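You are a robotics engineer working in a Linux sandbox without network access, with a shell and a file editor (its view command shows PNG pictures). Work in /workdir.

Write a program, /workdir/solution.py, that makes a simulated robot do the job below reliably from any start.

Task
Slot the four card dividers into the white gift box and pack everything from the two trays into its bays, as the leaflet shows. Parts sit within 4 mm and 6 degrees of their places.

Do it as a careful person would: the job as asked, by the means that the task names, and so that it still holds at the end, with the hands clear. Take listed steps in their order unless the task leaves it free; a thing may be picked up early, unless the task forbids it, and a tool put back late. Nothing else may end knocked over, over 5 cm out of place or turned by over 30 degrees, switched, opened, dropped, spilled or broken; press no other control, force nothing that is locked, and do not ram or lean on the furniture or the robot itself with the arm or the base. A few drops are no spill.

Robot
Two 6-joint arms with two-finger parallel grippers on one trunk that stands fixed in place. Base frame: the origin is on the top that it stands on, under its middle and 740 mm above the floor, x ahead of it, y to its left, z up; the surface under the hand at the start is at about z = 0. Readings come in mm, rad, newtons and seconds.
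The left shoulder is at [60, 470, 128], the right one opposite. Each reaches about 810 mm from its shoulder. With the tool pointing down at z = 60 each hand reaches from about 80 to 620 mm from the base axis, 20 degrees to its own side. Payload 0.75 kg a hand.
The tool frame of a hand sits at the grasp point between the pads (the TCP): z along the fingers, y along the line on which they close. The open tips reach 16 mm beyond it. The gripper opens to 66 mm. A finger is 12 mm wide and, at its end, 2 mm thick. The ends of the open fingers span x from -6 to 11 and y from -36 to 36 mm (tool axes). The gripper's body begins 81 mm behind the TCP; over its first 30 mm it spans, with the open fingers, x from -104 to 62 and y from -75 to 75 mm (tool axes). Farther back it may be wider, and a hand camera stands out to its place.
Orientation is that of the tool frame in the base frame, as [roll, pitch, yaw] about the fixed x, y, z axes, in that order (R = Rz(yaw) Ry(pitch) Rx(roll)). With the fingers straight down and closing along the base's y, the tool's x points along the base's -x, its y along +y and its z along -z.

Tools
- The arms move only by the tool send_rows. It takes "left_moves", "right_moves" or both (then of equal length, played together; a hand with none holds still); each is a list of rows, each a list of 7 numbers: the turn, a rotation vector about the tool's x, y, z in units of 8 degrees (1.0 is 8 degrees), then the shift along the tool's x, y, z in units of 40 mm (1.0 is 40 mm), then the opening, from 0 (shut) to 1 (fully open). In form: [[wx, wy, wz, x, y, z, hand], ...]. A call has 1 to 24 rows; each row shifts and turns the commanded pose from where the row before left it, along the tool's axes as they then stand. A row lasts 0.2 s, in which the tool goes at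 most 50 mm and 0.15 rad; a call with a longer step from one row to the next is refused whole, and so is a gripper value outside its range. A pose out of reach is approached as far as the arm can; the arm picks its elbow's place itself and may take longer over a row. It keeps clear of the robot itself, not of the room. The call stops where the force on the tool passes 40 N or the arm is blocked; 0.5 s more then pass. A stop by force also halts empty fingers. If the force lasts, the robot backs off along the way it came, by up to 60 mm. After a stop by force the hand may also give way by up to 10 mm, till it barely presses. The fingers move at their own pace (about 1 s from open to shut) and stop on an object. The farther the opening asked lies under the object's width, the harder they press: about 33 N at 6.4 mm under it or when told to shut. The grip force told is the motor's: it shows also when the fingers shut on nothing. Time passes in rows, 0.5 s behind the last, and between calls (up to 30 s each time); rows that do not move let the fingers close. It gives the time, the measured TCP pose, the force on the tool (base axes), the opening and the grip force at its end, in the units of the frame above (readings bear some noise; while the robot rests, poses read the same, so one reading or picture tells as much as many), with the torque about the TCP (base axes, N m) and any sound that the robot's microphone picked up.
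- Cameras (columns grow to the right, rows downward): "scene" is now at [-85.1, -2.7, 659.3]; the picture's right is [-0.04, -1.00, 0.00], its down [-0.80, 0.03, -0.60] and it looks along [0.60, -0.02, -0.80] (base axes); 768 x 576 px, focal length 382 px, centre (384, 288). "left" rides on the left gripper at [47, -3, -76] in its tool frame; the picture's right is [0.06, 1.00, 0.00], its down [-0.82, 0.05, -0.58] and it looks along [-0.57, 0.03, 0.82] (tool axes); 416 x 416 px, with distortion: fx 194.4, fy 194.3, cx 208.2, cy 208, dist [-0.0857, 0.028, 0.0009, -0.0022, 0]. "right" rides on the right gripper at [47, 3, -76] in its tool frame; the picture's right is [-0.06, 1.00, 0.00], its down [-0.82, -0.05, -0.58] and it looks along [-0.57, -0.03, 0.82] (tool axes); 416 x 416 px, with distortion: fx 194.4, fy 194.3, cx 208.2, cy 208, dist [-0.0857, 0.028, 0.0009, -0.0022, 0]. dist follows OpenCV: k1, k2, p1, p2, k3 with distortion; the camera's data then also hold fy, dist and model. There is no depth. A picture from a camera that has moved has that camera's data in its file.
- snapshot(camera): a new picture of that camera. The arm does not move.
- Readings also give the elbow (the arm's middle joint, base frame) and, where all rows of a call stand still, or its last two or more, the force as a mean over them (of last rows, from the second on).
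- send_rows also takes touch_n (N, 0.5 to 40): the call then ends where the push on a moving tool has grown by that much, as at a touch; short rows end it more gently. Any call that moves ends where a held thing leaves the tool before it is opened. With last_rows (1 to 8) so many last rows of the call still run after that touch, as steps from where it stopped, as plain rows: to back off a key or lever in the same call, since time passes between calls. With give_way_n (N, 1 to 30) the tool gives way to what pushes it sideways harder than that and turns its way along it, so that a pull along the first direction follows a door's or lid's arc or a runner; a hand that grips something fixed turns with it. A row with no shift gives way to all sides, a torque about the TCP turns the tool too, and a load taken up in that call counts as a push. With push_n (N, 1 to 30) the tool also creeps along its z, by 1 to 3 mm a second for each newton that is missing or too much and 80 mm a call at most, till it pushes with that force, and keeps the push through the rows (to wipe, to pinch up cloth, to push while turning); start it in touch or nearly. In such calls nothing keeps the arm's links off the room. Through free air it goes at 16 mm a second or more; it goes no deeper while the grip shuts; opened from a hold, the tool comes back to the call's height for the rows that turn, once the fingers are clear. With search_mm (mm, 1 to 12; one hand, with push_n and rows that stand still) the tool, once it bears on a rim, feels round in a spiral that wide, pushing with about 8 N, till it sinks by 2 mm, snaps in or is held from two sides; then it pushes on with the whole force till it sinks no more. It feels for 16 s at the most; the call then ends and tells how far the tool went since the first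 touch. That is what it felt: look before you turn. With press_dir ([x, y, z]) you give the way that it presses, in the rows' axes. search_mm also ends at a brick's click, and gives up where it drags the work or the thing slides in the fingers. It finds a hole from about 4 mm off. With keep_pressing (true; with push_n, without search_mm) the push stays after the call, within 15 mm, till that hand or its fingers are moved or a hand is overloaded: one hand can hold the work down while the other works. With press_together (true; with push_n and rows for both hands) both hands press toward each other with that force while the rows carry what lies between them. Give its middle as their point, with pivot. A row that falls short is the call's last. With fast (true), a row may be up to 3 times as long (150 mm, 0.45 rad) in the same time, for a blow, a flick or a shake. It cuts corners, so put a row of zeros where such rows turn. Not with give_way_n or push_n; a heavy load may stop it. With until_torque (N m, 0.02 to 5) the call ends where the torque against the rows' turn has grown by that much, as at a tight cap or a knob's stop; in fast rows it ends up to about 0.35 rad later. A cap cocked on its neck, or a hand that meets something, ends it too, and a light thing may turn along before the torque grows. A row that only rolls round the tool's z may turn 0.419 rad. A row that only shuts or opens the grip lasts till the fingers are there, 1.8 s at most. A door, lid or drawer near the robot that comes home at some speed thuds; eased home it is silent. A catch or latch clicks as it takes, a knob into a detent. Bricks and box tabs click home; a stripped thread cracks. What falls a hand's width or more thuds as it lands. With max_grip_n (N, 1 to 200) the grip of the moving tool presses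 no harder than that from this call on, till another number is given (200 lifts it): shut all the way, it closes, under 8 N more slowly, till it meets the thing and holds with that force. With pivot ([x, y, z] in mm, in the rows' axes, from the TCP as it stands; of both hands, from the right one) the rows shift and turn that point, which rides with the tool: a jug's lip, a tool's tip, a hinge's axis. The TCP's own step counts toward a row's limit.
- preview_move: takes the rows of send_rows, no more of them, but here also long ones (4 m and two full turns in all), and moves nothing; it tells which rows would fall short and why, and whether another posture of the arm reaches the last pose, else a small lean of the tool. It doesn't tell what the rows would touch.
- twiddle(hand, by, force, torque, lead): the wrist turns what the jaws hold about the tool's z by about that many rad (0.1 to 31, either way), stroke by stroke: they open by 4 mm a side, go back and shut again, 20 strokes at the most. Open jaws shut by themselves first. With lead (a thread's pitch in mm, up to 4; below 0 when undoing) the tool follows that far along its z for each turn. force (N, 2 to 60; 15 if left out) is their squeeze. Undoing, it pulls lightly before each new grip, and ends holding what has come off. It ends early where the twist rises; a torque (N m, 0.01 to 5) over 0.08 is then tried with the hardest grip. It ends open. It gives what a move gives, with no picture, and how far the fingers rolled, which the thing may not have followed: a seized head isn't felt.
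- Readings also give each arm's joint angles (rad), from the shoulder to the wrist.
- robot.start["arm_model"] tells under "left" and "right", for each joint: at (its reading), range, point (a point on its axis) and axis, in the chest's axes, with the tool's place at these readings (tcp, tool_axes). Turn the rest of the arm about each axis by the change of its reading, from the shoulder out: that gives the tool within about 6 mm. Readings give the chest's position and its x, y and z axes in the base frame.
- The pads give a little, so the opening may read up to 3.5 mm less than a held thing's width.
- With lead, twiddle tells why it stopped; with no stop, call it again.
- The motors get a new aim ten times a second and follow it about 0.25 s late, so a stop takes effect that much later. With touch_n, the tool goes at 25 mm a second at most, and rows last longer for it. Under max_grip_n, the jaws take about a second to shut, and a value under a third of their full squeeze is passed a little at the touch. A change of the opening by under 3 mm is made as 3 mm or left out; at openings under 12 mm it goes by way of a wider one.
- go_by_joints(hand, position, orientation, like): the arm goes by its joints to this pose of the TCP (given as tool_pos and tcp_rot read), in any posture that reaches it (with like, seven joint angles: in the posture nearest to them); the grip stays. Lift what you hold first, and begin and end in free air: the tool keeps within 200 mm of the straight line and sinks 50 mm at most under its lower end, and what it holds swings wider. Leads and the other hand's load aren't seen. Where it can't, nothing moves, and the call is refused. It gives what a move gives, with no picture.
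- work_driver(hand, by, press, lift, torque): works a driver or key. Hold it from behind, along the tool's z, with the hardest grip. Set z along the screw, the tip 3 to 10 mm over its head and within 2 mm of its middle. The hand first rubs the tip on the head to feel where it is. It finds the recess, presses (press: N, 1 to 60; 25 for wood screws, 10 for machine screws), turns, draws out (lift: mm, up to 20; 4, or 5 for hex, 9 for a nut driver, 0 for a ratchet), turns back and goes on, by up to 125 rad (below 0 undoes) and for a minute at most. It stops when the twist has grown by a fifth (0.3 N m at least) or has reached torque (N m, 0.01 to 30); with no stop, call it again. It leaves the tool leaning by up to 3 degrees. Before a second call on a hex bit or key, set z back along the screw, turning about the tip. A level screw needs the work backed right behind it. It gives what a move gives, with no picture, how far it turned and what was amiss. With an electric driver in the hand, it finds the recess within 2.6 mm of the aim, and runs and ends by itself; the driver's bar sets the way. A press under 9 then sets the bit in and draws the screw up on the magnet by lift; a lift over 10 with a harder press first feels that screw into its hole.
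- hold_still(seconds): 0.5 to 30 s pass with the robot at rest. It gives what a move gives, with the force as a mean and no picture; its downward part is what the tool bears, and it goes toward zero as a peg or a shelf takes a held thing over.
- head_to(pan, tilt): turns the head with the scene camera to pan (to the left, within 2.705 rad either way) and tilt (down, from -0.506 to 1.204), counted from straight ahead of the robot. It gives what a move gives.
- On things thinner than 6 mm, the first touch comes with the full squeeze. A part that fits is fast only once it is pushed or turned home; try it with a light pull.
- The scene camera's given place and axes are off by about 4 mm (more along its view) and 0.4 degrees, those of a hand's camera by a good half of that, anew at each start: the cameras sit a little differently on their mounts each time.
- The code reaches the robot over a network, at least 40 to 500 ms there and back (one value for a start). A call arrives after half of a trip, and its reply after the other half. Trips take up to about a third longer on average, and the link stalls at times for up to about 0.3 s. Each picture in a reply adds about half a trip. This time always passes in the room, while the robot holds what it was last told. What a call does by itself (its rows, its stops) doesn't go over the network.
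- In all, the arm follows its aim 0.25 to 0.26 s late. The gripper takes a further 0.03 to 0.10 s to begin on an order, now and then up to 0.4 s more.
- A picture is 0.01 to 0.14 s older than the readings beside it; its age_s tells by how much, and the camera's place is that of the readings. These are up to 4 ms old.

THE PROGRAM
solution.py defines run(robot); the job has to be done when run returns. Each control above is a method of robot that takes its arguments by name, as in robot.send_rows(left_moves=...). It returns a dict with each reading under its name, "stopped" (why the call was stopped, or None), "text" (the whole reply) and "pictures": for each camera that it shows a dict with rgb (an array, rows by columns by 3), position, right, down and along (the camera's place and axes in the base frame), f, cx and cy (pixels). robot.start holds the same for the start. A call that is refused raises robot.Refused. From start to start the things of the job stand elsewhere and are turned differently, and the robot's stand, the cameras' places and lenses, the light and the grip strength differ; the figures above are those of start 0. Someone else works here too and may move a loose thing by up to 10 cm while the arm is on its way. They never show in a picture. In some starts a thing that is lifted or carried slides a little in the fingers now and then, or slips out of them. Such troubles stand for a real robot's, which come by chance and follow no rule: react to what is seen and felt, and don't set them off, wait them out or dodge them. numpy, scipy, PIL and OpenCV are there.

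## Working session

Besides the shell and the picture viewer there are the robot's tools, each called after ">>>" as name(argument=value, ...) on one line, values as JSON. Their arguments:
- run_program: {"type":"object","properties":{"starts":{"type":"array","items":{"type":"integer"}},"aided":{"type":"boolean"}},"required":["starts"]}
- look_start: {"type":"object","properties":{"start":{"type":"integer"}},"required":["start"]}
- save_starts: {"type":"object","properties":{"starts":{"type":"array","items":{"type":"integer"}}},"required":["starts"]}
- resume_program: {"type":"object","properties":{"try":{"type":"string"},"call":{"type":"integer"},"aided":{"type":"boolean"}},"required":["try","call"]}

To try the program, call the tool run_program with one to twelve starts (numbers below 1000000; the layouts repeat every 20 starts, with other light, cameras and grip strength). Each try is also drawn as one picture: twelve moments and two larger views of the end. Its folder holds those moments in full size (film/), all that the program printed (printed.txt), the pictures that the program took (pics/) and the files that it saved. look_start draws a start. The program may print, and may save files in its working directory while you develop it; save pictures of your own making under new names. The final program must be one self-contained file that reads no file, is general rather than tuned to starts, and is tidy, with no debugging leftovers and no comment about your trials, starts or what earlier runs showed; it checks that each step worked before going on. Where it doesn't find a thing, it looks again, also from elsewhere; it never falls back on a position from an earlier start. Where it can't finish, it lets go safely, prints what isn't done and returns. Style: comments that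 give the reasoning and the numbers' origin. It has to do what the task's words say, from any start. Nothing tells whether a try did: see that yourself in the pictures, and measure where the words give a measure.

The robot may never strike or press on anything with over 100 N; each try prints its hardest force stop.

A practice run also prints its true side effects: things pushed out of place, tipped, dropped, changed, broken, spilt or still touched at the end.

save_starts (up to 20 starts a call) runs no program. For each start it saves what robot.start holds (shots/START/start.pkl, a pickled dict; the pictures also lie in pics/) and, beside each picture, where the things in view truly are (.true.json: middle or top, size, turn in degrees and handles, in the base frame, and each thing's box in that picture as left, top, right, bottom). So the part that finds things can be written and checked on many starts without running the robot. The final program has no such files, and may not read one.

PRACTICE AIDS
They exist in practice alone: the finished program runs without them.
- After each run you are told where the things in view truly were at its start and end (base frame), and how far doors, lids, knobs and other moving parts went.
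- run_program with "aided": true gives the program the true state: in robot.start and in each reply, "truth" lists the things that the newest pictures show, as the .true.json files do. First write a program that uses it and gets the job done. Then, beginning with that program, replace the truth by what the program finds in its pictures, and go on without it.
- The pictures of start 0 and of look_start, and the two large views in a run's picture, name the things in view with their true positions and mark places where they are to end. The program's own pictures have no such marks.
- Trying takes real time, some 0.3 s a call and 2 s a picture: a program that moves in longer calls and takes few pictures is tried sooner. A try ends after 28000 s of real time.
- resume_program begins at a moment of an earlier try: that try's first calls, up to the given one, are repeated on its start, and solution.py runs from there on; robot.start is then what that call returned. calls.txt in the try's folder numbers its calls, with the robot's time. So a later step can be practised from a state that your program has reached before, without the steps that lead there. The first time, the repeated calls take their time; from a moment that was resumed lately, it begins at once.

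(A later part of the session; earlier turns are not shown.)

```bash
cd /workdir && cat src/a_geom.py src/b_view.py src/c_things.py
```

```text
import functools
import itertools

import cv2
import numpy as np
from scipy.linalg import block_diag
from scipy.spatial import ConvexHull
from scipy.spatial.transform import Rotation

DEG = np.pi / 180


class Trouble(Exception):
    """A step did not work out; the text says which."""


# ----------------------------------------------------------------------------
# Poses: 4 x 4 matrices, lengths in mm
# ----------------------------------------------------------------------------
def pose(x=0.0, y=0.0, z=0.0, yaw=0.0, pitch=0.0, roll=0.0):
    """A pose from a place and from turns in degrees (roll first, yaw last)."""
    T = np.eye(4)
    T[:3, :3] = Rotation.from_euler('xyz', [roll, pitch, yaw], degrees=True).as_matrix()
    T[:3, 3] = x, y, z
    return T


def inv(T):
    out = np.eye(4)
    out[:3, :3] = T[:3, :3].T
    out[:3, 3] = -T[:3, :3].T @ T[:3, 3]
    return out


def apply(T, points):
    return np.asarray(points, float) @ T[:3, :3].T + T[:3, 3]


def twist(step):
    """The pose of a small step: a shift in mm and a rotation vector."""
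    T = np.eye(4)
    T[:3, :3] = cv2.Rodrigues(np.array(step[3:], float))[0]
    T[:3, 3] = step[:3]
    return T


def step_of(T):
    return np.r_[T[:3, 3], Rotation.from_matrix(T[:3, :3]).as_rotvec()]


def adjoint(T):
    """Turns a small step of the frame T into the same motion of the frame it is given in."""
    out = np.zeros((6, 6))
    out[:3, :3] = out[3:, 3:] = T[:3, :3]
    out[:3, 3:] = np.cross(T[:3, 3], T[:3, :3].T).T
    return out


def shifted(T, shift):
    out = T.copy()
    out[:3, 3] += shift
    return out


def raised(T, height):
    return shifted(T, (0, 0, height))


def between(A, B, share):
    return A @ twist(share * step_of(inv(A) @ B))


def apart(A, B):
    """The distance in mm and the angle in degrees between two poses."""
    step = step_of(inv(A) @ B)
    return np.linalg.norm(step[:3]), np.linalg.norm(step[3:]) / DEG


def yaw_of(T):
    return np.arctan2(T[1, 0], T[0, 0]) / DEG


def tilt_of(T):
    return np.arccos(np.clip(T[2, 2], -1, 1)) / DEG


def unit(v):
    return v / np.maximum(np.linalg.norm(v, axis=-1, keepdims=True), 1e-9)


def spread(shift, turn):
    """The covariance of a step, from standard deviations in mm and in degrees."""
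    return np.diag(np.r_[np.broadcast_to(shift, 3), np.broadcast_to(turn, 3) * DEG] ** 2)


def seen_from(T, frame, doubt):
    """The covariance of a step of T, from that of a frame that moves with it."""
    change = adjoint(inv(T) @ frame)
    return change @ doubt @ change.T


def about(point, turn):
    """The motion that turns about a point."""
    return pose(*point) @ turn @ inv(pose(*point))


# ----------------------------------------------------------------------------
# Shapes: every thing is a few convex solids with a rough colour
# ----------------------------------------------------------------------------
class Solid:
    """The convex hull of some points, with samples along its edges."""

    def __init__(self, points, colour=(30, 30, 30), spacing=2.0):
        self.points = np.array(points, float)
        self.colour, self.spacing = np.array(colour, float), spacing
        hull = ConvexHull(self.points)
        self.planes = np.unique(np.round(hull.equations, 5) + 0.0, axis=0)
        self.low, self.high = self.points.min(0), self.points.max(0)
        self.middle = (self.low + self.high) / 2
        self.radius = np.linalg.norm(self.points - self.middle, axis=1).max()
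        rows = []
        for face, (corners, beside) in enumerate(zip(hull.simplices, hull.neighbors)):
            for k, other in enumerate(beside):
                n1, n2 = hull.equations[face, :3], hull.equations[other, :3]
                if other < face or n1 @ n2 > 0.9999:
                    continue
                a, b = np.delete(corners, k)
                length = np.linalg.norm(self.points[a] - self.points[b])
                count = max(1, int(round(length / spacing)))
                rows += [[a, b, (i + 0.5) / count, length / count, *n1, *n2] for i in range(count)]
        self.samples = np.array(rows)

    def edges(self):
        """Rows of place, direction, length, and the normals of the two faces."""
        a, b = (self.points[self.samples[:, k].astype(int)] for k in (0, 1))
        return np.c_[a + (b - a) * self.samples[:, 2:3], unit(b - a), self.samples[:, 3:]]

    def enter(self, origin, rays):
        """How far along each ray it is hit (inf: missed), and the normal there."""
        outside = self.planes[:, :3] @ origin + self.planes[:, 3]
        slope = rays @ self.planes[:, :3].T
        slope[np.abs(slope) < 1e-9] = 1e-9
        far = -outside / slope
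        way_in = np.where(slope < 0, far, -np.inf)
        face = way_in.argmax(1)
        near = way_in[np.arange(len(rays)), face]
        hit = (near > 0) & (near <= np.where(slope > 0, far, np.inf).min(1))
        return np.where(hit, near, np.inf), self.planes[face, :3]


def block(xs, ys, zs, colour=(30, 30, 30), round_off=0.0, spacing=2.0):
    """A cuboid; its edges may be rounded off with a radius."""
    if not round_off:
        return Solid(list(itertools.product(xs, ys, zs)), colour, spacing)
    ball = np.maximum(np.eye(3), np.tan(22.5 * DEG))
    limits = np.sort([xs, ys, zs], axis=1)
    points = []
    for corner in itertools.product((0, 1), repeat=3):
        sign = 2 * np.array(corner) - 1
        points += [limits[range(3), corner] + sign * round_off * (b - 1) for b in ball]
    return Solid(points, colour, spacing)


def ring(rx, ry, count=20):
    turn = (np.arange(count) + 0.5) * 2 * np.pi / count
    return np.c_[rx * np.cos(turn), ry * np.sin(turn)]


def turned(profile, colour, y=0.0):
    """A round solid about z, from (radius, height) pairs."""
    return Solid([(u, y + v, z) for r, z in profile for u, v in ring(r, r)], colour)


class Shape:
    def __init__(self, solids, is_round=False):
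        self.solids, self.is_round = solids, is_round  # a round shape doesn't show a turn about its z
        self.edges = np.vstack([s.edges() for s in solids])
        self.corners = np.vstack([s.points for s in solids])
        self.frame = np.vstack([self.corners, self.edges[:, :3]])
        self.low, self.high = self.corners.min(0), self.corners.max(0)
        self.middle = (self.low + self.high) / 2
        self.radius = np.linalg.norm(self.corners - self.middle, axis=1).max()

    def distance(self, points, limit):
        """How far the nearest of the points lies outside (below 0: inside), up to a limit."""
        points = points[((points > self.low - limit) & (points < self.high + limit)).all(1)]
        for solid in self.solids if len(points) else ():
            near = points[((points > solid.low - limit) & (points < solid.high + limit)).all(1)]
            if len(near):
                limit = min(limit, (near @ solid.planes[:, :3].T + solid.planes[:, 3]).max(1).min())
        return limit


def joined(bodies):
    """One shape from several (shape, pose) bodies."""
    return Shape([Solid(apply(T, solid.points), solid.colour, solid.spacing) for shape, T in bodies
                  for solid in shape.solids])


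def lowest(shape, T):
    return apply(T, shape.corners)[:, 2].min()


def gap(some, others, limit=10.0):
    """The least distance between two lists of (shape, pose) bodies, up to a limit."""
    for (a, A), (b, B) in itertools.product(some, others):
        T = inv(B) @ A
        middle = apply(T, a.middle)
        if np.linalg.norm(middle - np.clip(middle, b.low, b.high)) < a.radius + max(limit, 0):
            reach = max(limit, 0.1)
            limit = min(limit, b.distance(apply(T, a.frame), reach), a.distance(apply(inv(T), b.frame), reach))
    return limit


def near_sphere(origin, rays, middle, radius):
    to = middle - origin
    along = rays @ to
    return (to @ to - along ** 2 < radius ** 2) & (along > -radius)


TABLE = (175, 143, 80)
DARK = 20.0  # added to colours before their log, so that grain in black parts makes no edges


def cast(bodies, origin, rays):
    """Trace unit rays through (shape, pose) bodies and onto the table.

    Gives the depth, the number of the body hit (-1: none), the log of the colour there, and how much
    the face looks up. The light comes from above, so that makes it brighter.
    """
    depth = np.where(rays[:, 2] < -1e-3, -origin[2] / np.minimum(rays[:, 2], -1e-3), np.inf)
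    owner, up = np.full(len(rays), -1), np.ones(len(rays))
    colour = np.tile(TABLE, (len(rays), 1)).astype(float)
    for number, (shape, T) in enumerate(bodies):
        close = np.flatnonzero(near_sphere(origin, rays, apply(T, shape.middle), shape.radius))
        if not len(close):
            continue
        start, local = apply(inv(T), origin), rays[close] @ T[:3, :3]
        for solid in shape.solids:
            near = near_sphere(start, local, solid.middle, solid.radius)
            if near.any():
                far, normal = solid.enter(start, local[near])
                first = far < depth[close[near]]
                some = close[near][first]
                depth[some], owner[some] = far[first], number
                colour[some], up[some] = solid.colour, np.maximum(normal[first] @ T[2, :3], 0)
    return depth, owner, np.log(colour * (0.55 + 0.45 * up)[:, None] + DARK), up


# ----------------------------------------------------------------------------
# Pictures, and the edges of shapes in them
# ----------------------------------------------------------------------------
class View:
    """One picture. T is the camera's pose (x right, y down, z along)."""

    def __init__(self, picture):
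        self.rgb = np.asarray(picture['rgb'])
        self.smooth = cv2.GaussianBlur(self.rgb.astype(np.float32), (0, 0), 0.5) + np.float32(DARK)
        self.f = np.array([picture['f'], picture.get('fy', picture['f'])], float)
        # The centre is given from the picture's corner; arrays count from the first pixel's middle.
        self.centre = np.array([picture['cx'], picture['cy']], float) - 0.5
        self.dist = np.asarray(picture.get('dist', np.zeros(5)), float)
        axes = np.array([picture['right'], picture['down'], picture['along']], float).T
        self.T = np.eye(4)
        self.T[:3, :3] = Rotation.from_matrix(axes).as_matrix()
        self.T[:3, 3] = picture['position']
        # Only the hands' cameras distort, and the gripper's body may cover their last rows.
        self.size = np.array(self.rgb.shape[1::-1]) * (1, 0.87 if self.dist.any() else 1)

    def pixel(self, points):
        """Project points that are given in the camera's own axes."""
        depth = np.maximum(points[..., 2], 1.0)
        x, y = points[..., 0] / depth, points[..., 1] / depth
        if self.dist.any():
            # Far outside the lens's field its polynomial means nothing, so it is capped there.
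            r2 = np.minimum(x * x + y * y, 3.0)
            k1, k2, p1, p2, k3 = self.dist
            gain = 1 + r2 * (k1 + r2 * (k2 + r2 * k3))
            x, y = (x * gain + 2 * p1 * x * y + p2 * (r2 + 2 * x * x),
                    y * gain + 2 * p2 * x * y + p1 * (r2 + 2 * y * y))
        return np.stack([x, y], -1) * self.f + self.centre

    def project(self, points):
        return self.pixel(apply(inv(self.T), points))

    def sees(self, uv, margin=3):
        return ((uv >= margin) & (uv <= self.size - 1 - margin)).all(-1)


def sample(image, uv):
    """An image's values between its pixels. OpenCV takes the places in rows of limited length."""
    flat = uv.reshape(-1, 2).astype(np.float32)
    padded = np.r_[flat, np.zeros((-len(flat) % 1024 or 1024, 2), np.float32)].reshape(-1, 1024, 2)
    values = cv2.remap(image, padded, None, cv2.INTER_LINEAR, borderMode=cv2.BORDER_REPLICATE)
    return values.reshape(-1, *image.shape[2:])[:len(flat)].reshape(*uv.shape[:-1], *image.shape[2:])


def telling_change(changes):
    """The mix of colour channels that best shows each of some changes of log colour.

    A shadow easily reverses a small change of brightness, so there the change of hue counts.
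    Deep shade reverses a large one too, so a strong change of hue counts alone.
    """
    bright = changes.mean(1, keepdims=True)
    hue = changes - bright
    size = np.linalg.norm(hue, axis=1, keepdims=True)
    share = (size < 0.53) * bright ** 4 / (bright ** 4 + np.clip(size, 1e-4, 0.15) ** 4)
    return unit(hue + share * bright) / np.sqrt(3)


class Outline:
    """Points on the visible edges of the wanted bodies, as a view should show them.

    For each point: its body, its place on that body, its pixel, the edge's normal in the
    picture, and the colours and bodies expected before and behind the edge along that normal.
    """

    def __init__(self, view, bodies, wanted, spacing=3.0):
        origin, rows = view.T[:3, 3], []
        for number in wanted:
            shape, T = bodies[number]
            e = shape.edges
            sight = e[:, :3] - apply(inv(T), origin)
            front1, front2 = (sight * e[:, 7:10]).sum(1) < 0, (sight * e[:, 10:13]).sum(1) < 0
            crease = (e[:, 7:10] * e[:, 10:13]).sum(1) < 0.6
            index = np.flatnonzero((front1 != front2) | (crease & front1))
            to_camera = inv(view.T) @ T
            P, tangent = apply(to_camera, e[index, :3]), e[index, 3:6] @ to_camera[:3, :3].T
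            uv = view.pixel(P)
            run = (view.pixel(P + 0.1 * tangent) - uv) * 10
            length = np.linalg.norm(run, axis=1) * e[index, 6] * ((P[:, 2] > 15) & view.sees(uv))
            keep = np.diff(np.floor(np.r_[0, np.cumsum(length)] / spacing)) > 0
            rows.append(np.c_[np.full(len(P), number), index, e[index, :3], P, tangent, uv, unit(run)][keep])
        rows = np.vstack(rows)
        body, P, uv = rows[:, 0].astype(int), rows[:, 5:8], rows[:, 11:13]
        normal = np.c_[-rows[:, 14], rows[:, 13]]
        across = unit(np.cross(P, rows[:, 8:11]))
        across *= np.sign(((view.pixel(P + 0.1 * across) - uv) * normal).sum(1))[:, None]
        # One ray meets the edge, and one passes 0.6 px to either side of it.
        rays = np.vstack([unit(unit(P) + side * 0.6 / view.f[0] * across) for side in (0, -1, 1)])
        rays = rays @ view.T[:3, :3].T
        depth, owner, colour, up = (np.array(np.split(values, 3)) for values in cast(bodies, origin, rays))
        distance = np.linalg.norm(P, axis=1)
        # What lies close behind the edge of a light top face is in the thing's shade: darker by a third, as measured.
        shady = (np.abs(depth[1:] - distance - 32) < 28) & (up[:0:-1] > 0.6) & (colour[:0:-1].mean(2) > np.log(110))
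        colour[1:][shady] -= 0.35
        change = telling_change(colour[2] - colour[1])
        contrast = (change * (colour[2] - colour[1])).sum(1)
        keep = (depth[0] > distance - 0.8) & (contrast > 0.08) & (owner[1:] == body).any(0)
        # Where a thing stands on something, its edge is lost in the shade of the corner.
        foot = (rows[:, 4] < 1.5) & (depth[1:].max(0) < distance + 5)
        keep &= ~foot
        self.body, self.index, self.local = body[keep], rows[keep, 1].astype(int), rows[keep, 2:5]
        self.uv, self.normal = uv[keep], normal[keep]
        self.colours, self.owners = colour[1:, keep], owner[1:, keep]
        self.change, self.contrast = change[keep], contrast[keep]

    def keep(self, which):
        for name in ('body', 'index', 'local', 'uv', 'normal', 'change', 'contrast'):
            setattr(self, name, getattr(self, name)[which])
        self.colours, self.owners = self.colours[:, which], self.owners[:, which]

    def points(self, bodies):
        poses = np.array([T for _, T in bodies])[self.body]
        return np.einsum('nij,nj->ni', poses[:, :3, :3], self.local) + poses[:, :3, 3]

    def motion(self, view, bodies):
        """Project anew; tell how far each point moves along its normal for a step of its body
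        and for one of the camera."""
        P = apply(inv(view.T), self.points(bodies))
        self.uv = view.pixel(P)
        pull = np.stack([((view.pixel(P + 0.05 * axis) - self.uv) * self.normal).sum(1) / 0.05
                         for axis in np.eye(3)], 1)
        turns = np.array([T[:3, :3] for _, T in bodies])[self.body]
        on_body = np.einsum('nji,nj->ni', turns, pull @ view.T[:3, :3].T)
        by_turn = np.cross(self.local, on_body)
        by_turn[np.array([shape.is_round for shape, _ in bodies])[self.body], 2] = 0
        return np.c_[on_body, by_turn], -np.c_[pull, np.cross(P, pull)]

    def seen(self, view):
        """The log of the colours that the picture has on both sides of each point."""
        return np.log(sample(view.smooth, np.stack([self.uv + k * self.normal for k in (-1.5, 1.5)]))) - view.tint

    def find_edges(self, view, reach):
        """Up to four edges within reach px of each point: their offsets and worth (0 to 1)."""
        reach = np.broadcast_to(reach, len(self.uv))[:, None]
        far = np.ceil(reach.max(initial=1.0)) + 1
        offsets = np.arange(-far, far + 0.1, 0.5)
        along = np.c_[self.normal[:, 1], -self.normal[:, 0]]
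        line = self.uv[:, None] + self.normal[:, None] * offsets[:, None]
        profile = sum(sample(view.smooth, line + along[:, None] * k) for k in (-1.2, 0, 1.2)) / 3
        # Blur acts on the plain values, so they place an edge; their log weighs it, in shade too.
        plain, log = (np.einsum('nkc,nc->nk', values, self.change) for values in (profile, np.log(profile)))
        slope = plain[:, 2:] - plain[:, :-2]
        before, here, after = slope[:, :-2], slope[:, 1:-1], slope[:, 2:]
        bend = np.minimum(before - 2 * here + after, -1e-9)
        place = offsets[2:-2] + 0.25 * np.clip((before - after) / bend, -1, 1)
        # A sharp edge spreads over about 3 px, and shade may take half of its contrast.
        strong = np.clip(self.contrast / 7, 0.025, 0.09)[:, None]
        worth = np.clip((log[:, 3:-1] - log[:, 1:-3] - 0.008) / strong, 0, 1)
        worth *= (here >= before) & (here > after) & (np.abs(place) <= reach) & view.sees(line[:, 2:-2], 1)
        best = np.argsort(-worth * (1 - 0.05 * np.abs(place) / reach), axis=1)[:, :4]
        return np.take_along_axis(place, best, 1), np.take_along_axis(worth, best, 1)


def settle(design, places, worth, information, offset, widths):
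    """Robust least squares: the step that puts the points on edges found near them.

    Each point is shared among its edges by how well they agree; the width of that agreement
    shrinks from pass to pass. `information` and `offset` are the prior: the weight of, and the
    way back to, what was believed before. Also gives the new information and each point's fit.
    """
    step = np.zeros(design.shape[1])
    for width in widths:
        width = np.broadcast_to(width, len(places))
        miss = places - (design @ step)[:, None]
        share = worth * np.exp(-0.5 * (miss / width[:, None]) ** 2)
        share /= share.sum(1, keepdims=True) + 0.25
        # Errors along one edge go together: seven points count as one of 0.4 px.
        weight = share.sum(1) / (7 * np.maximum(0.4, 0.5 * width) ** 2)
        aim = (share * places).sum(1) / (share.sum(1) + 1e-9)
        normal = design.T @ (design * weight[:, None]) + information
        step = np.linalg.solve(normal, design.T @ (weight * aim) + information @ offset)
    miss = places - (design @ step)[:, None]
    return step, normal, (worth * np.exp(-0.5 * (miss / 0.9) ** 2)).max(1, initial=0)


# ----------------------------------------------------------------------------
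# The kit. Sizes are measured from close pictures. Each frame has its origin in the middle of
# the thing's underside, with the axes it has in the packed box: x to the back, y to the left.
# ----------------------------------------------------------------------------
WHITE, BOARD, CARD, BLACK = (235, 230, 220), (255, 246, 230), (215, 185, 140), (45, 43, 40)
BOX_X, BOX_Y, RIM, WALL = 95.0, 129.5, 62.0, 2.5
FLOOR = 4.0                                   # of the box and of the trays
SLOTS_Y, SLOT_X = (81.3, 34.3, -56.8), -27.5  # the middles between the pairs of guide ribs
CARD_TOP = FLOOR + 36
HOLES = (-16.1, 16.1)                         # of the insert
LEAFLET = 500.0                               # its stand begins behind the trays, this far from the robot


def box_shape():
    x, y = BOX_X - WALL, BOX_Y - WALL
    solids = [block((-x, x), (-y, y), (0, FLOOR), (205, 198, 185), spacing=20)]
    for s in (-1, 1):
        solids += [block((s * x, s * BOX_X), (-BOX_Y, BOX_Y), (0, RIM), BOARD),
                   block((-BOX_X, BOX_X), (s * y, s * BOX_Y), (0, RIM), BOARD)]
        for k in (-1, 1):
            solids += [block((s * x, s * (x - 3)), (slot + 2.4 * k, slot + 4.8 * k), (FLOOR, CARD_TOP), WHITE)
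                       for slot in SLOTS_Y]
            solids.append(block((SLOT_X + 2.4 * k, SLOT_X + 4.8 * k), (s * y, s * (y - 3)), (FLOOR, CARD_TOP), WHITE))
    return Shape(solids)


def tray_shape():
    solids = [block((-139, 139), (-139, 139), (0, FLOOR), (98, 88, 78), spacing=20)]
    for s in (-1, 1):
        solids += [block((s * 133.2, s * 140), (-137, 137), (0, 11), (92, 64, 45), 2, 4),
                   block((-137, 137), (s * 133.2, s * 140), (0, 11), (92, 64, 45), 2, 4)]
    return Shape(solids)


def short_divider_shape():
    """It has a notch from above, with a flared mouth, where the long divider crosses."""
    solids = [block((-91.3, 91.3), (-1.5, 1.5), (0, 18), CARD)]
    for s in (-1, 1):
        side = [(s * 91.3, 1), (s * 91.3, 36), (SLOT_X + s * 2.2, 1), (SLOT_X + s * 2.2, 33), (SLOT_X + s * 3.9, 36)]
        solids.append(Solid([(x, y, z) for x, z in side for y in (-1.5, 1.5)], CARD))
    return Shape(solids)


def long_divider_shape():
    """It has three slits from below."""
    ends = [126] + [slot + s * 2.2 for slot in SLOTS_Y for s in (1, -1)] + [-126]
    return Shape([block((-1.5, 1.5), (-126, 126), (18, 36), CARD)]
                 + [block((-1.5, 1.5), ends[i:i + 2], (0, 35), CARD) for i in (0, 2, 4, 6)])


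def tube_shape():
    """As it lies: on its shoulder and its crimp, the axis sloping by 4.7 degrees."""
    lying = pose(z=10.3, pitch=4.7)
    profiles = [(-56.3, 11), (-55.6, 11.7), (-38, 11.7), (-36.8, 10.5)], [(-36.8, 10.5), (-34.5, 12)]
    cap, shoulder = ([(x, u, v) for x, r in profile for u, v in ring(r, r)] for profile in profiles)
    crimp = list(itertools.product([55.6], (-19.5, 19.5), (-0.4, 0.4)))
    return Shape([Solid(apply(lying, cap), BLACK), Solid(apply(lying, shoulder + crimp), WHITE)])


def cable_shape():
    """An oval coil of twelve pieces with a black strap across it. As a spiral, it is thicker on one side."""
    def section(turn):
        way = np.array([np.cos(turn), np.sin(turn)])
        outer, inner = (27.5, 18.5) * way + (0, 1), (20, 12) * way + (0.5, -1)
        return [(*spot, z) for side, top in ((outer, outer - way), (inner, inner + way))
                for spot, z in ((top, 1), (side, 3), (side, 14.5), (top, 16.5))]
    coil = [Solid(section(k * np.pi / 6) + section((k + 1) * np.pi / 6), (225, 218, 198)) for k in range(12)]
    return Shape(coil + [block((-4.9, 4.9), (-19.3, 19.3), (0.7, 17.3), BLACK, 2)])


def brick(length, width, height, colour, round_off=0.0):
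    return block((-length / 2, length / 2), (-width / 2, width / 2), (0, height), colour, round_off)


def towel_shape():
    towel = brick(108, 40.6, 18, (255, 250, 240), 4)
    band = [(x, y * 1.01, z * 1.01) for x in (-12, 12) for _, y, z in towel.points]
    return Shape([towel, Solid(band, (210, 168, 110))])


SHAPES = {
    'box': box_shape(),
    'tray': tray_shape(),
    'short divider': short_divider_shape(),
    'long divider': long_divider_shape(),
    'tube': tube_shape(),
    'charger': Shape([brick(48, 32.3, 24, WHITE, 2.1)]),
    # The insert's two holes are drawn as dark discs.
    'insert': Shape([brick(54, 66, 30, (215, 188, 140))]
                    + [turned([(15.5, 29), (15.5, 30.1)], (95, 75, 50), y) for y in HOLES]),
    'dental kit': Shape([brick(112, 27, 16.5, (88, 150, 130))]),
    'comb': Shape([brick(112, 27, 16.5, (215, 135, 150))]),
    'cotton buds': Shape([brick(112, 27, 16.5, (130, 165, 75))]),
    'cable': cable_shape(),
    'tea': Shape([brick(54, 38, 30, (220, 195, 50))]),
    'towel': towel_shape(),
    'battery': Shape([brick(100.5, 28, 64, (72, 110, 195), 4.6),
                      block((-42, 42), (-14.05, -13), (6, 56), (175, 178, 175), spacing=100)]),  # its label
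    'bottle': Shape([turned([(13, 0), (14.1, 1), (14.1, 55), (9.5, 66)], (170, 95, 48)),
                     turned([(10, 66), (10, 83.7), (9.7, 84)], BLACK),
                     turned([(14.2, 11.5), (14.2, 43.5)], (255, 230, 175))], is_round=True),
}
FURNITURE = ('box', 'tray')
LARGE = 160.0  # only their shapes have a greater radius
```

```bash
cd /workdir && cat src/d_arm.py src/e_find.py src/f_world.py
```

```text
# ----------------------------------------------------------------------------
# The arms
# ----------------------------------------------------------------------------
OPEN = 66.0
TIP = 16.0                           # the fingertips lie this far beyond the TCP
DOWN = np.diag([-1.0, 1.0, -1.0, 1.0])  # the tool pointing down, closing along y
JOINTS = [0, 1, 3, 4, 5, 6]          # the third of the seven readings is no joint on this arm
STIFFNESS = np.array([80, 80, 80, 10, 10, 10])  # N m a rad, from the forces read against the joints' lag


def finger_shape(side, swell=0.0):
    """One finger, measured from its pad. It is a wedge: 10 mm wide and sharp at the tip."""
    def level(z, x0, x1, y0, y1):
        return [(x, side * y, z) for x in (x0 - swell, x1 + swell) for y in (y0 - swell / 2, y1 + swell)]
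    tip, waist = level(TIP + swell, -1.3, 8.9, 0.5, 0.8), level(-25, -16, 16.8, 4.1, 19.9)
    return Shape([Solid(tip + waist),
                  Solid(waist + level(-38, -22, 27, 5, 25) + level(-57, -28, 27, 6, 26) + level(-78, -18, 18, 6, 26),
                        spacing=6)])


def finger_bulk(side):
    """The room that a finger needs, measured by pushing it against an edge at several depths."""
    levels = ((TIP, -6, 10, 1.8), (-34, -20, 21, 19.5), (-57, -28, 27, 26), (-78, -18, 18, 26))
    return Shape([Solid([(x, side * y, z) for z, x0, x1, thick in levels for x in (x0, x1) for y in (0, thick)])])


FINGERS = {side: finger_shape(side) for side in (-1, 1)}
FINGER_BULKS = {side: finger_bulk(side) for side in (-1, 1)}
FINGER_BLINDS = {side: finger_shape(side, 1.2) for side in (-1, 1)}  # what they hide, with a margin
# The gripper's body, the wrist, and the housing that stands out on the side away from the camera.
PALM = Shape([block((-36, 36), (-77, 77), (-114, -76), spacing=8), block((-34, 34), (-34, 34), (-230, -114), spacing=8),
              block((-106, -30), (-30, 30), (-165, -81), spacing=8)])
LENS = Shape([block((30, 63), (-18, 18), (-92, -68), spacing=8)])
LINK = Shape([block((-45, 45), (-45, 45), (-30, 336), spacing=40)])  # the upper arm and the forearm, 306 and 300 mm


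def hand_bodies(T, opening, fingers=FINGER_BULKS):
    return [(fingers[s], T @ pose(y=s * opening / 2)) for s in (-1, 1)] + [(PALM, T), (LENS, T)]


def link_between(a, b):
    T = np.eye(4)
    T[:3, 2], T[:3, 3] = unit(b - a), a
    T[:3, 0] = unit(np.cross(T[:3, 2], (0.01, 0.01, 1)))
    T[:3, 1] = np.cross(T[:3, 2], T[:3, 0])
    return LINK, T


def glide(A, B, share):
    """A tool pose between two. Turning by yaw keeps the wrist off the end of its range."""
    a, b = (Rotation.from_matrix((T @ DOWN)[:3, :3]).as_euler('xyz', degrees=True) for T in (A, B))
    roll, pitch, yaw = a + share * (b - a)
    return pose(*(A[:3, 3] + share * (B[:3, 3] - A[:3, 3])), yaw, pitch, roll) @ DOWN


class Arm:
    """An arm's geometry, where it truly is, and how it trails its command.

    `error` is what the pictures have taught: the offsets of the six joint readings, then a step
    each for the arm's foot, for the camera's mount, and for what is left over near this posture.
    """

    def __init__(self, side, start, at):
        self.side, self.sign, self.at = side, 1 if side == 'left' else -1, at
        model, chest = start['arm_model'][side], np.array(start['chest position'], float)
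        self.zero = np.array(model['at'])[JOINTS]
        self.limits = np.array(model['range'])[JOINTS]
        self.points = np.array(model['point'])[JOINTS] + chest
        self.axes = unit(np.array(model['axis'])[JOINTS])
        self.tool = pose(*(model['tcp'] + chest))
        self.tool[:3, :3] = Rotation.from_matrix(np.array(model['tool_axes']).T).as_matrix()
        self.foot = pose(*self.points[0, :2])
        self.error = np.zeros(24)
        self.read(start)
        self.mount = inv(self.reading) @ View(start['pictures'][side]).T
        self.aim, self.opening = None, OPEN  # what was last commanded: joint angles (None: unknown) and mm
        # Friction: a joint trails its command by `sag`, plus or minus `stick` by the way it last went
        # (`heading`, -1 to 1). In rad, measured with small steps. The shoulder carries the arm's weight.
        self.sag = np.array([0, -22, -4.5, 0, -1.5, 0]) / 1000
        self.stick = np.array([2.5, 20, 7.5, 2.5, 3, 3]) / 1000
        self.heading = np.zeros(6)

    def read(self, reply):
        self.reading = pose(*reply[self.side + '_tool_pos'], *np.array(reply[self.side + '_tcp_rot'])[::-1] / DEG)
        # The pose is read more finely than the joints, so they are worked back from it.
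        self.q = self.solve(self.reading, np.array(reply[self.side + '_joint angles'])[JOINTS])
        self.width, self.squeeze = reply[self.side + '_gripper_width'], reply[self.side + '_gripper_force']
        self.pose = self.true(self.q)

    def chain(self, q):
        """The tool's pose, and a point on each joint's axis and its direction."""
        T, points, axes = np.eye(4), [], []
        for point, axis, angle in zip(self.points, self.axes, q - self.zero):
            points.append(apply(T, point))
            axes.append(T[:3, :3] @ axis)
            link = twist(np.r_[0, 0, 0, axis * angle])
            link[:3, 3] = point - link[:3, :3] @ point
            T = T @ link
        return T @ self.tool, np.array(points), np.array(axes)

    def jacobian(self, q):
        """The tool's pose and its step, in its own axes, for a turn of each joint."""
        T, points, axes = self.chain(q)
        return T, np.c_[np.cross(axes, T[:3, 3] - points) @ T[:3, :3], axes @ T[:3, :3]].T

    def solve(self, target, q):
        """The joint angles for a pose by the arm's model, from a guess; None if there are none."""
        for _ in range(25):
            T, J = self.jacobian(q)
            change = np.linalg.solve(J, step_of(inv(T) @ target))
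            q = q + change * min(1, 0.4 / (np.abs(change).max() + 1e-12))
            if np.abs(change).max() < 2e-5:
                return q
        return None

    def stand(self):
        return self.foot @ twist(self.error[6:12]) @ inv(self.foot)

    def true(self, q):
        return self.stand() @ self.chain(q + self.error[:6])[0] @ twist(self.error[18:])

    def camera(self):
        return self.pose @ self.mount @ twist(self.error[12:18])

    def nominal(self, T):
        return inv(self.stand()) @ T @ inv(twist(self.error[18:]))

    def wrist(self, T):
        """The way from the shoulder to the wrist, for a true pose."""
        return apply(self.nominal(T) @ inv(self.tool), self.points[4]) - self.points[1]

    def stretch(self, T):
        """The arm is straight at 606 mm."""
        return np.linalg.norm(self.wrist(T))

    def elbow_out(self, T):
        """How far the elbow swings out sideways beyond the shoulder, as it does when the arm folds."""
        x, y, z = self.wrist(T)
        rise = np.arctan2(z, np.hypot(x, y)) + np.arccos(min(1.0, self.stretch(T) / 606))
        return 306 * np.cos(rise) * self.sign * y / np.hypot(x, y)

    def has_room(self, T):
        """Whether elbow and wrist stay off the trunk, and off the wall that stands 180 mm beside the shoulder."""
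        x, y, z = self.wrist(T)
        return self.elbow_out(T) < 70 and x > -30 and self.sign * y < 80 and z > 0

    def joints_for(self, T, guess=None, margin=0.05):
        """The joint readings at which the tool is truly at a pose; None if it can't get there."""
        if self.stretch(T) > 596:
            return None
        q = self.solve(self.nominal(T), (self.q if guess is None else guess) + self.error[:6])
        if q is None:
            return None
        q = q - self.error[:6]
        return q if ((q > self.limits[:, 0] + margin) & (q < self.limits[:, 1] - margin)).all() else None

    def bodies(self, fingers=FINGER_BULKS):
        points = apply(self.stand(), self.chain(self.q + self.error[:6])[1])
        return (hand_bodies(self.pose, self.width, fingers)
                + [link_between(points[1], points[2]), link_between(points[2], points[4])])

    def aims_along(self, waypoints, pace):
        """Joint commands, one a row, that lead through true poses in spite of the friction."""
        aims, q, here = [], self.q, self.pose
        for there in waypoints:
            distance, angle = apart(here, there)
            count = int(np.ceil(max(distance / pace, angle / (pace / 5.5), 1e-6)))
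            # Longer stretches start and end gently.
            shares = np.arange(1, count + 1) / count if count < 3 else np.r_[np.arange(count) + 0.5, count] / count
            for share in shares:
                goal = self.joints_for(glide(here, there, share), q)
                if goal is None:
                    raise Trouble('the %s arm cannot reach %s' % (self.side, there[:3, 3].round()))
                # A joint that has only a little way to go gets only a part of its friction made up for.
                turn = np.clip((goal - q) / (0.002, 0.002, 0.003, 0.004, 0.004, 0.004), -1, 1)
                self.heading += np.abs(turn) * (np.sign(turn) - self.heading)
                aims.append(goal + self.sag + self.stick * self.heading)
                q = goal
            here = there
        return aims

    def lead_for(self, force):
        """By how much the commands must lead the joints for the fingertips to exert a force in N."""
        T, points, axes = self.chain(self.q)
        return np.cross(axes, apply(T, (0, 0, TIP)) - points) @ force / 1000 / STIFFNESS

    def rows_for(self, aims):
        """Each command as a step from the one before, split where it is too long for one row."""
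        rows = []
        for aim in aims:
            A, B = self.chain(self.aim)[0], self.chain(aim)[0]
            distance, angle = apart(A, B)
            count = int(np.ceil(max(distance / 49, angle / 8.4, 1e-6)))
            poses = [between(A, B, k / count) for k in range(count + 1)]
            rows += [step_of(inv(a) @ b) for a, b in zip(poses, poses[1:])]
            self.aim = aim
        return [[*(step[3:] / (8 * DEG)), *(step[:3] / 40)] for step in rows]

    def learn_lag(self):
        """After a free move, take in a part of the lag that was not foreseen; much of it is chance."""
        news = np.clip(self.aim - self.q - self.sag - self.stick * self.heading, -0.012, 0.012)
        share = np.array([0, 0.5, 0, 0, 0, 0]) * np.abs(self.heading)
        self.sag += 0.4 * (1 - share) * news
        self.stick += 0.4 * share * news * np.sign(self.heading)


# ----------------------------------------------------------------------------
# Finding a thing in a picture
# ----------------------------------------------------------------------------
def likeness(seen, colour):
    """How well colours match (0 to 1), from their logs. Shade and blur may darken and dull one."""
    bright = (seen - colour).mean(-1)
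    seen, colour = seen - seen.mean(-1, keepdims=True), colour - colour.mean(-1, keepdims=True)
    vivid = np.clip((seen * colour).sum(-1) / ((colour ** 2).sum(-1) + 1e-6), 0.55, 1.25)
    hue = ((seen - vivid[..., None] * colour) ** 2).sum(-1)
    return np.exp(-0.5 * (hue / 0.2 ** 2 + (bright / np.where(bright > 0, 0.4, 0.55)) ** 2))


def agreement(view, outline, fit, number):
    """The share of a body's outline that is there, less if it has the wrong colour."""
    own = outline.owners == number
    colour = likeness(outline.seen(view)[own], outline.colours[own]).mean()
    return fit[outline.body == number].mean() * min(1.0, colour / 0.65)


def search(view, shape, T, half, turns, cell, count):
    """The likeliest poses of a shape, shifted from T by up to `half` and turned by any of `turns`.

    A pose scores where the shape's colour lies just inside its outline and not just outside.
    Seen on level planes, a shift of the shape is a shift of the picture, which makes that quick.
    """
    n, pad = int(half / cell), int((1.3 * shape.radius + 12) / cell)
    grid = np.arange(-n - pad, n + pad + 1) * cell
    middle = apply(T, shape.middle)
    plane = np.stack(np.meshgrid(grid + middle[0], grid + middle[1], [0.0], indexing='ij'), -1)[:, :, 0]
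    logs, maps, best, best_turn = {}, {}, np.zeros((2 * n + 1,) * 2, np.float32), np.zeros((2 * n + 1,) * 2)
    for turn in turns:
        body = [(shape, about(middle, pose(yaw=turn)) @ T)]
        spacing = shape.radius * view.f[0] / np.linalg.norm(view.T[:3, 3] - middle) / 9
        outline = Outline(view, body, [0], spacing)
        points = outline.points(body)
        points[:, 2] = np.round(points[:, 2] / (3 * cell)) * 3 * cell
        uv = view.project(points)
        to_plane = np.linalg.inv(np.stack([view.project(points + axis) - uv for axis in np.eye(3)[:2]], 2))
        sides = [points[:, :2] - middle[:2] + np.einsum('nij,nj->ni', to_plane, outline.uv - uv + k * outline.normal)
                 for k in (-1.4, 1.4)]
        sides = np.clip(np.round(np.array(sides) / cell).astype(int) + pad, 0, 2 * pad)
        total, full = np.zeros_like(best), 1e-6
        for side, i in zip(*np.nonzero(outline.owners == 0)):
            colour, height = outline.colours[side, i], points[i, 2]
            key = (height, *np.round(colour / 0.3))
            if height not in logs:
                logs[height] = np.log(sample(view.smooth, view.project(plane + (0, 0, height)))) - view.tint
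            if key not in maps:
                maps[key] = likeness(logs[height], colour).astype(np.float32)
            (a, b), (c, d) = sides[side, i], sides[1 - side, i]
            total += maps[key][a:a + 2 * n + 1, b:b + 2 * n + 1] - maps[key][c:c + 2 * n + 1, d:d + 2 * n + 1]
            full += 1 if outline.owners[1 - side, i] else 1 - likeness(outline.colours[1 - side, i], colour)
        best_turn[total / full > best] = turn
        best = np.maximum(best, total / full)
    peaks = np.argwhere((best == cv2.dilate(best, np.ones((5, 5)))) & (best > 0))
    peaks = peaks[np.argsort(-best[peaks[:, 0], peaks[:, 1]])[:count]]
    return [(best[i, j], pose((i - n) * cell, (j - n) * cell) @ about(middle, pose(yaw=best_turn[i, j])) @ T)
            for i, j in peaks]


def hunt(views, outlines, bodies, frame, doubt):
    """The step of a frame that best lays outlines, moving with it, on the edges in their pictures.

    Many steps within the doubt are tried; each round closes in on the best ones with less blur.
    """
    random, mean, cloud = np.random.default_rng(0), np.zeros(6), 1.5 * doubt
    for blur, count in ((4.0, 4000), (3.0, 1000), (2.0, 600), (1.3, 600)):
        steps = random.multivariate_normal(mean, cloud, count)
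        turns, scores = Rotation.from_rotvec(-steps[:, 3:]).as_matrix(), []
        for view, outline in zip(views, outlines):
            log = np.log(cv2.GaussianBlur(view.smooth, (0, 0), blur / 2))
            points = apply(inv(frame), outline.points(bodies)) @ turns + steps[:, None, :3]
            uv = view.pixel(apply(inv(view.T) @ frame, points))
            change = sample(log, uv + blur * outline.normal) - sample(log, uv - blur * outline.normal)
< truncated lines 283-335 >
....local = holder, local

    @property
    def pose(self):
        return self.local if self.holder is None else self.holder.pose @ self.local


class Thing(Place):
    def __init__(self, kind, at):
        super().__init__(None, np.eye(4))
        self.kind, self.shape, self.at = kind, SHAPES[kind], at
        self.match, self.points = 1.0, 0  # how the last picture agreed, and on how many points
        self.lost, self.grip = False, None

    @property
    def body(self):
        return self.shape, self.pose

    @property
    def middle(self):
        return apply(self.pose, self.shape.middle)

    def rides_on(self, other):
        return self is other or (isinstance(self.holder, Thing) and self.holder.rides_on(other))


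def resting(shape, T, shift, turn, rise=0.1, tilt=0.1):
    """The doubt about a shape that can shift and turn on a level surface, but hardly rise or tilt."""
    return seen_from(T, pose(*apply(T, shape.middle)), spread((shift, shift, rise), (tilt, tilt, turn)))


def in_fingers(thing, slide, swivel):
    """The doubt about a held thing, which can only slide and swivel in the plane of the pads."""
    return seen_from(thing.local, np.eye(4), spread((slide, slide / 20, slide), (swivel / 20, swivel, swivel / 20)))


def pierces_wall(corners):
    """Whether some of a thing's corners, in the box's axes, lie well inside its walls and some outside."""
    outside = (np.abs(corners[corners[:, 2] < RIM - 3, :2]) - (BOX_X, BOX_Y)).max(1)
    return (outside < -5).any() and (outside > 1).any()


SLACK = spread(0.6, 0.2)             # what joint offsets leave unexplained of a hand's pose
MOUNT = spread((2.5, 2.5, 4), 0.25)  # how far a hand's camera sits from its given place
HEAD = 48                            # the scene camera's place in the state, after the arms'


class World:
    def __init__(self, start):
        self.arms = [Arm('left', start, 0), Arm('right', start, 24)]
        self.head = View(start['pictures']['scene']).T
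        self.things, self.tints = [], {}
        # The wrist joints carry most of the 2 to 6 degrees by which a hand is misread.
        arm = block_diag(np.diag((np.array([1.2, 1.2, 1.2, 4, 2.5, 3.5]) * DEG) ** 2),
                         spread(4, 0.8), MOUNT, SLACK)
        self.doubt = block_diag(arm, arm, spread((4, 4, 7), 0.45))
        for arm in self.arms:
            # All the same, the fingertips lie within some millimetres of their reading.
            self.learn(self.sway(arm)[:3], np.zeros(3), 7.0 ** 2 * np.eye(3))

    def add(self, kind, T):
        thing = Thing(kind, len(self.doubt))
        self.doubt = block_diag(self.doubt, np.zeros((6, 6)))
        self.stand(thing, T, resting(thing.shape, T, 5, 3, 0.2, 0.15))
        self.things.append(thing)

    def of_kind(self, *kinds):
        return [thing for thing in self.things if thing.kind in kinds]

    @property
    def box(self):
        return self.of_kind('box')[0]

    def known(self, *without):
        """The things whose places are known, but for some and for what rides on those."""
        without = [*without, *(thing for thing in self.things if thing.lost)]
        return [thing for thing in self.things if not any(thing.rides_on(other) for other in without)]

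    def bodies(self, *without):
        return [thing.body for thing in self.known(*without)]

    def loaded(self, thing):
        """The shape of a thing together with what rides on it."""
        parts = [other for other in self.things if other is thing or (other.rides_on(thing) and not other.lost)]
        return joined([(part.shape, inv(thing.pose) @ part.pose) for part in parts]) if parts[1:] else thing.shape

    def support(self, thing, least=25):
        """How the last picture agreed with a thing and its load; 1 if it showed too few points of them."""
        parts = [other for other in self.known() if other.rides_on(thing)]
        points = sum(part.points for part in parts)
        return sum(part.match * part.points for part in parts) / points if points > least else 1.0

    def ground(self, point):
        """The tray or the box that lies under a point, if any."""
        for thing in self.known():
            if thing.kind in FURNITURE and (np.abs(apply(inv(thing.pose), point)) < thing.shape.high)[:2].all():
                return thing
        return None

    def level(self, shape, T):
        """The height of the surface under a shape: a tray's floor, the box's, or the table."""
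        return 0.0 if self.ground(apply(T, shape.middle)) is None else FLOOR

    def is_free(self, shape, T, *without):
        """Two things can't stand in one place, but rough poses may overlap a little. Bottles stand in the insert."""
        for thing in self.known(*without) if shape.radius < LARGE else ():
            if thing.kind == 'box' and pierces_wall(apply(inv(thing.pose) @ T, shape.corners)):
                return False
            if thing.kind in FURNITURE or (thing.kind == 'insert' and shape.is_round):
                continue
            offset = np.abs(apply(inv(thing.pose) @ T, shape.middle) - thing.shape.middle)
            if (offset < (thing.shape.high - thing.shape.low) / 2 + 3).all() or gap([(shape, T)], [thing.body], 0) < -4:
                return False
        return True

    def block(self, at):
        return np.eye(6, len(self.doubt), at)

    def sway(self, part):
        """The step of an arm's tool or of a thing, in its own axes, for a step of the state."""
        if part is None:
            return np.zeros((6, len(self.doubt)))
        if isinstance(part, Thing):
            return self.block(part.at) + adjoint(inv(part.local)) @ self.sway(part.holder)
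        return (part.jacobian(part.q + part.error[:6])[1] @ self.block(part.at)
                + adjoint(inv(part.pose) @ part.foot) @ self.block(part.at + 6) + self.block(part.at + 18))

    def camera(self, arm):
        """The pose and the sway of an arm's camera, or of the scene camera for None."""
        if arm is None:
            return self.head, self.block(HEAD)
        return arm.camera(), adjoint(inv(arm.mount)) @ self.sway(arm) + self.block(arm.at + 12)

    def shift(self, step):
        for arm in self.arms:
            arm.error += step[arm.at:arm.at + 24]
            arm.pose = arm.true(arm.q)
        self.head = self.head @ twist(step[HEAD:HEAD + 6])
        for thing in self.things:
            thing.local = thing.local @ twist(step[thing.at:thing.at + 6])

    def learn(self, design, news, noise):
        gain = np.linalg.solve(design @ self.doubt @ design.T + noise, design @ self.doubt).T
        self.shift(gain @ news)
        self.doubt -= gain @ design @ self.doubt
        self.doubt = (self.doubt + self.doubt.T) / 2

    def loosen(self, at, doubt, keep=1.0):
        """Add doubt to six numbers of the state, and keep only a share of what was known of them."""
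        self.doubt[at:at + 6] *= keep
        self.doubt[:, at:at + 6] *= keep
        self.doubt[at:at + 6, at:at + 6] += doubt

    def moved(self, arm, before):
        """An arm's slack belongs to a posture; it fades over about 150 mm or 40 degrees."""
        distance, angle = apart(before, arm.pose)
        keep = np.exp(-distance / 150 - angle / 40)
        self.loosen(arm.at + 18, (1 - keep ** 2) * SLACK, keep)
        arm.error[18:] *= keep
        arm.pose = arm.true(arm.q)

    def hand_over(self, thing, holder):
        """From now on the thing rides with another holder."""
        change, sway, T = np.eye(len(self.doubt)), self.sway(thing), thing.pose
        thing.holder, thing.local = holder, T if holder is None else inv(holder.pose) @ T
        change[thing.at:thing.at + 6] = sway - adjoint(inv(thing.local)) @ self.sway(holder)
        self.doubt = change @ self.doubt @ change.T

    def put(self, thing, holder, local, doubt):
        """Believe a thing to be somewhere new, whatever was believed before."""
        thing.holder, thing.local, thing.lost = holder, local, False
        self.loosen(thing.at, doubt, 0.0)

    def stand(self, thing, T, doubt):
        """Believe a thing to rest at a pose, and to ride with what lies under it."""
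        holder = None if thing.kind in FURNITURE else self.ground(apply(T, thing.shape.middle))
        self.put(thing, holder, T if holder is None else inv(holder.pose) @ T, doubt)

    def view(self, picture, arm):
        view = View(picture)
        view.T, view.tint = self.camera(arm)[0], self.tints.get(arm, np.zeros(3))
        return view

    def blinds(self):
        return [body for arm in self.arms for body in arm.bodies(FINGER_BLINDS)]

    def rough_step(self, view, arm, things):
        """Where a camera's pose is much in doubt, the step of the state that brings it near."""
        bodies = [thing.body for thing in things] + self.blinds()
        sway = self.camera(arm)[1]
        doubt = sway @ self.doubt @ sway.T + spread(3, 0.2)
        step = hunt([view], [Outline(view, bodies, range(len(things)), 9.0)], bodies, view.T, doubt)
        return self.doubt @ sway.T @ np.linalg.solve(doubt, -step)

    def fit(self, view, arm, things, rough):
        """Fit the state to the edges of some things, and note how each of them agrees.

        Gives the step that was made and the doubt that is left.
        """
        information, total = np.linalg.inv(self.doubt), np.zeros(len(self.doubt))
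        if rough:
            total = self.rough_step(view, arm, things)
            self.shift(total)
        view.fit = 0.0
        for thing in things:
            thing.match, thing.points = 0.0, 0
        for limit in (9, 6, 4, 3) if rough else (12, 6, 3):
            view.T, camera_sway = self.camera(arm)
            bodies = [thing.body for thing in things] + self.blinds()
            outline = Outline(view, bodies, range(len(things)))
            if len(outline.uv) < 10:
                return total, self.doubt
            of_body, of_camera = outline.motion(view, bodies)
            design = of_camera @ camera_sway
            for number, thing in enumerate(things):
                design[outline.body == number] += of_body[outline.body == number] @ self.sway(thing)
            reach = np.clip(1.5 + 2.5 * np.sqrt((design @ self.doubt * design).sum(1)), 2, limit)
            # From close by, the errors of the shapes count for more than those of the picture.
            finest = np.maximum(0.7, 1.2 * np.linalg.norm(of_body[:, :3], axis=1))
            widths = [np.maximum(finest, reach * share) for share in (0.5, 0.4, 0.3, 0.22)]
            step, normal, fit = settle(design, *outline.find_edges(view, reach), information, -total, widths)
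            self.shift(step)
            total = total + step
        view.T, view.fit = self.camera(arm)[0], fit.mean()
        outline.motion(view, [thing.body for thing in things] + self.blinds())
        light = outline.colours.min(2) > np.log(60)
        if light.any() and view.fit > 0.45:
            view.tint = view.tint + 0.7 * np.median((outline.seen(view) - outline.colours)[light], axis=0)
        for number in np.unique(outline.body):
            things[number].match = agreement(view, outline, fit, number)
            things[number].points = (outline.body == number).sum()
        doubt = np.linalg.inv(normal)
        return total, (doubt + doubt.T) / 2

    def look(self, picture, arm, rough=False):
        """Learn from one picture. A thing that plainly isn't there is left out, lest it mislead."""
        things = self.known()
        for thing in things:
            # No shape is exact, so many pictures must not add up to certainty.
            self.loosen(thing.at, spread((0.1, 0.1, 0.02), (0.02, 0.02, 0.05)))
        self.loosen(HEAD if arm is None else arm.at + 18, spread(0.1, 0.03))
        view = self.view(picture, arm)
        step, doubt = self.fit(view, arm, things, rough)
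        there = self.known(*(thing for thing in things if self.support(thing) < (0.3 if thing.kind in FURNITURE else 0.2)))
        if 0 < len(there) < len(things) and not rough:
            self.shift(-step)
            view = self.view(picture, arm)
            doubt = self.fit(view, arm, there, rough)[1]
        self.doubt, self.tints[arm] = doubt, view.tint
        return view

    def look_together(self, pictures, arms):
        """Learn from the pictures of several hands, and note how each thing agrees with all of them."""
        views, sums = [], np.zeros((len(self.things), 2))
        for picture, arm in zip(pictures, arms):
            views.append(self.look(picture, arm))
            sums += [(thing.match * thing.points, thing.points) for thing in self.things]
        for thing, (total, points) in zip(self.things, sums):
            thing.match, thing.points = total / max(points, 1), points
        return views

    def chase(self, views, thing, doubt, guesses=()):
        """Seek a thing within a wide doubt of its pose and of other guesses. Believe only a far better match."""
        shape, others = self.loaded(thing), self.bodies(thing) + self.blinds()
        before = snap(views, shape, thing.pose, others, spread(0.3, 0.2), [2.5])[1]
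        least, best = max(0.4, before + 0.18), None
        for T in [thing.pose, *guesses] if before < (0.7 if guesses else 0.6) else ():
            T, match, points = home_in(views, shape, T, others, doubt)
            sunk = thing.kind not in FURNITURE and lowest(shape, T) < self.level(shape, T) - 2.5
            if match > least and points >= 25 and not sunk and self.is_free(thing.shape, T, thing):
                least, best = match, T
        if best is not None:
            thing.local = thing.local @ inv(thing.pose) @ best
            self.loosen(thing.at, doubt / 25)
        return best is not None

    def align_fingers(self, pictures, arm):
        """The open fingers' tips show how the camera sits on the hand. Tells whether they were made out.

        In the mean of several pictures the fingers stay sharp while the background fades.
        """
        view = View(dict(pictures[0], rgb=np.mean([picture['rgb'] for picture in pictures], axis=0)))
        fingers, step = hand_bodies(pose(z=1000), OPEN, FINGERS)[:2], np.zeros(6)
        for reach in (None, 6, 3, 2):
            view.T = pose(z=1000) @ arm.mount @ twist(step)
            outline = Outline(view, fingers, [0, 1], 1.5)
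            outline.keep((outline.local[:, 2] > -20) & (outline.owners < 0).any(0))
            if reach is None:
                step -= hunt([view], [outline], fingers, view.T, MOUNT)
                continue
            more, normal, fit = settle(outline.motion(view, fingers)[1], *outline.find_edges(view, reach),
                                       np.linalg.inv(MOUNT), -step, np.maximum(0.7, reach * np.array([0.5, 0.35, 0.25])))
            step += more
        if fit.mean() > 0.85:
            self.learn(self.block(arm.at + 12), step - arm.error[12:18], np.linalg.inv(normal) + spread(0.3, 0.1))
        return fit.mean() > 0.85
```

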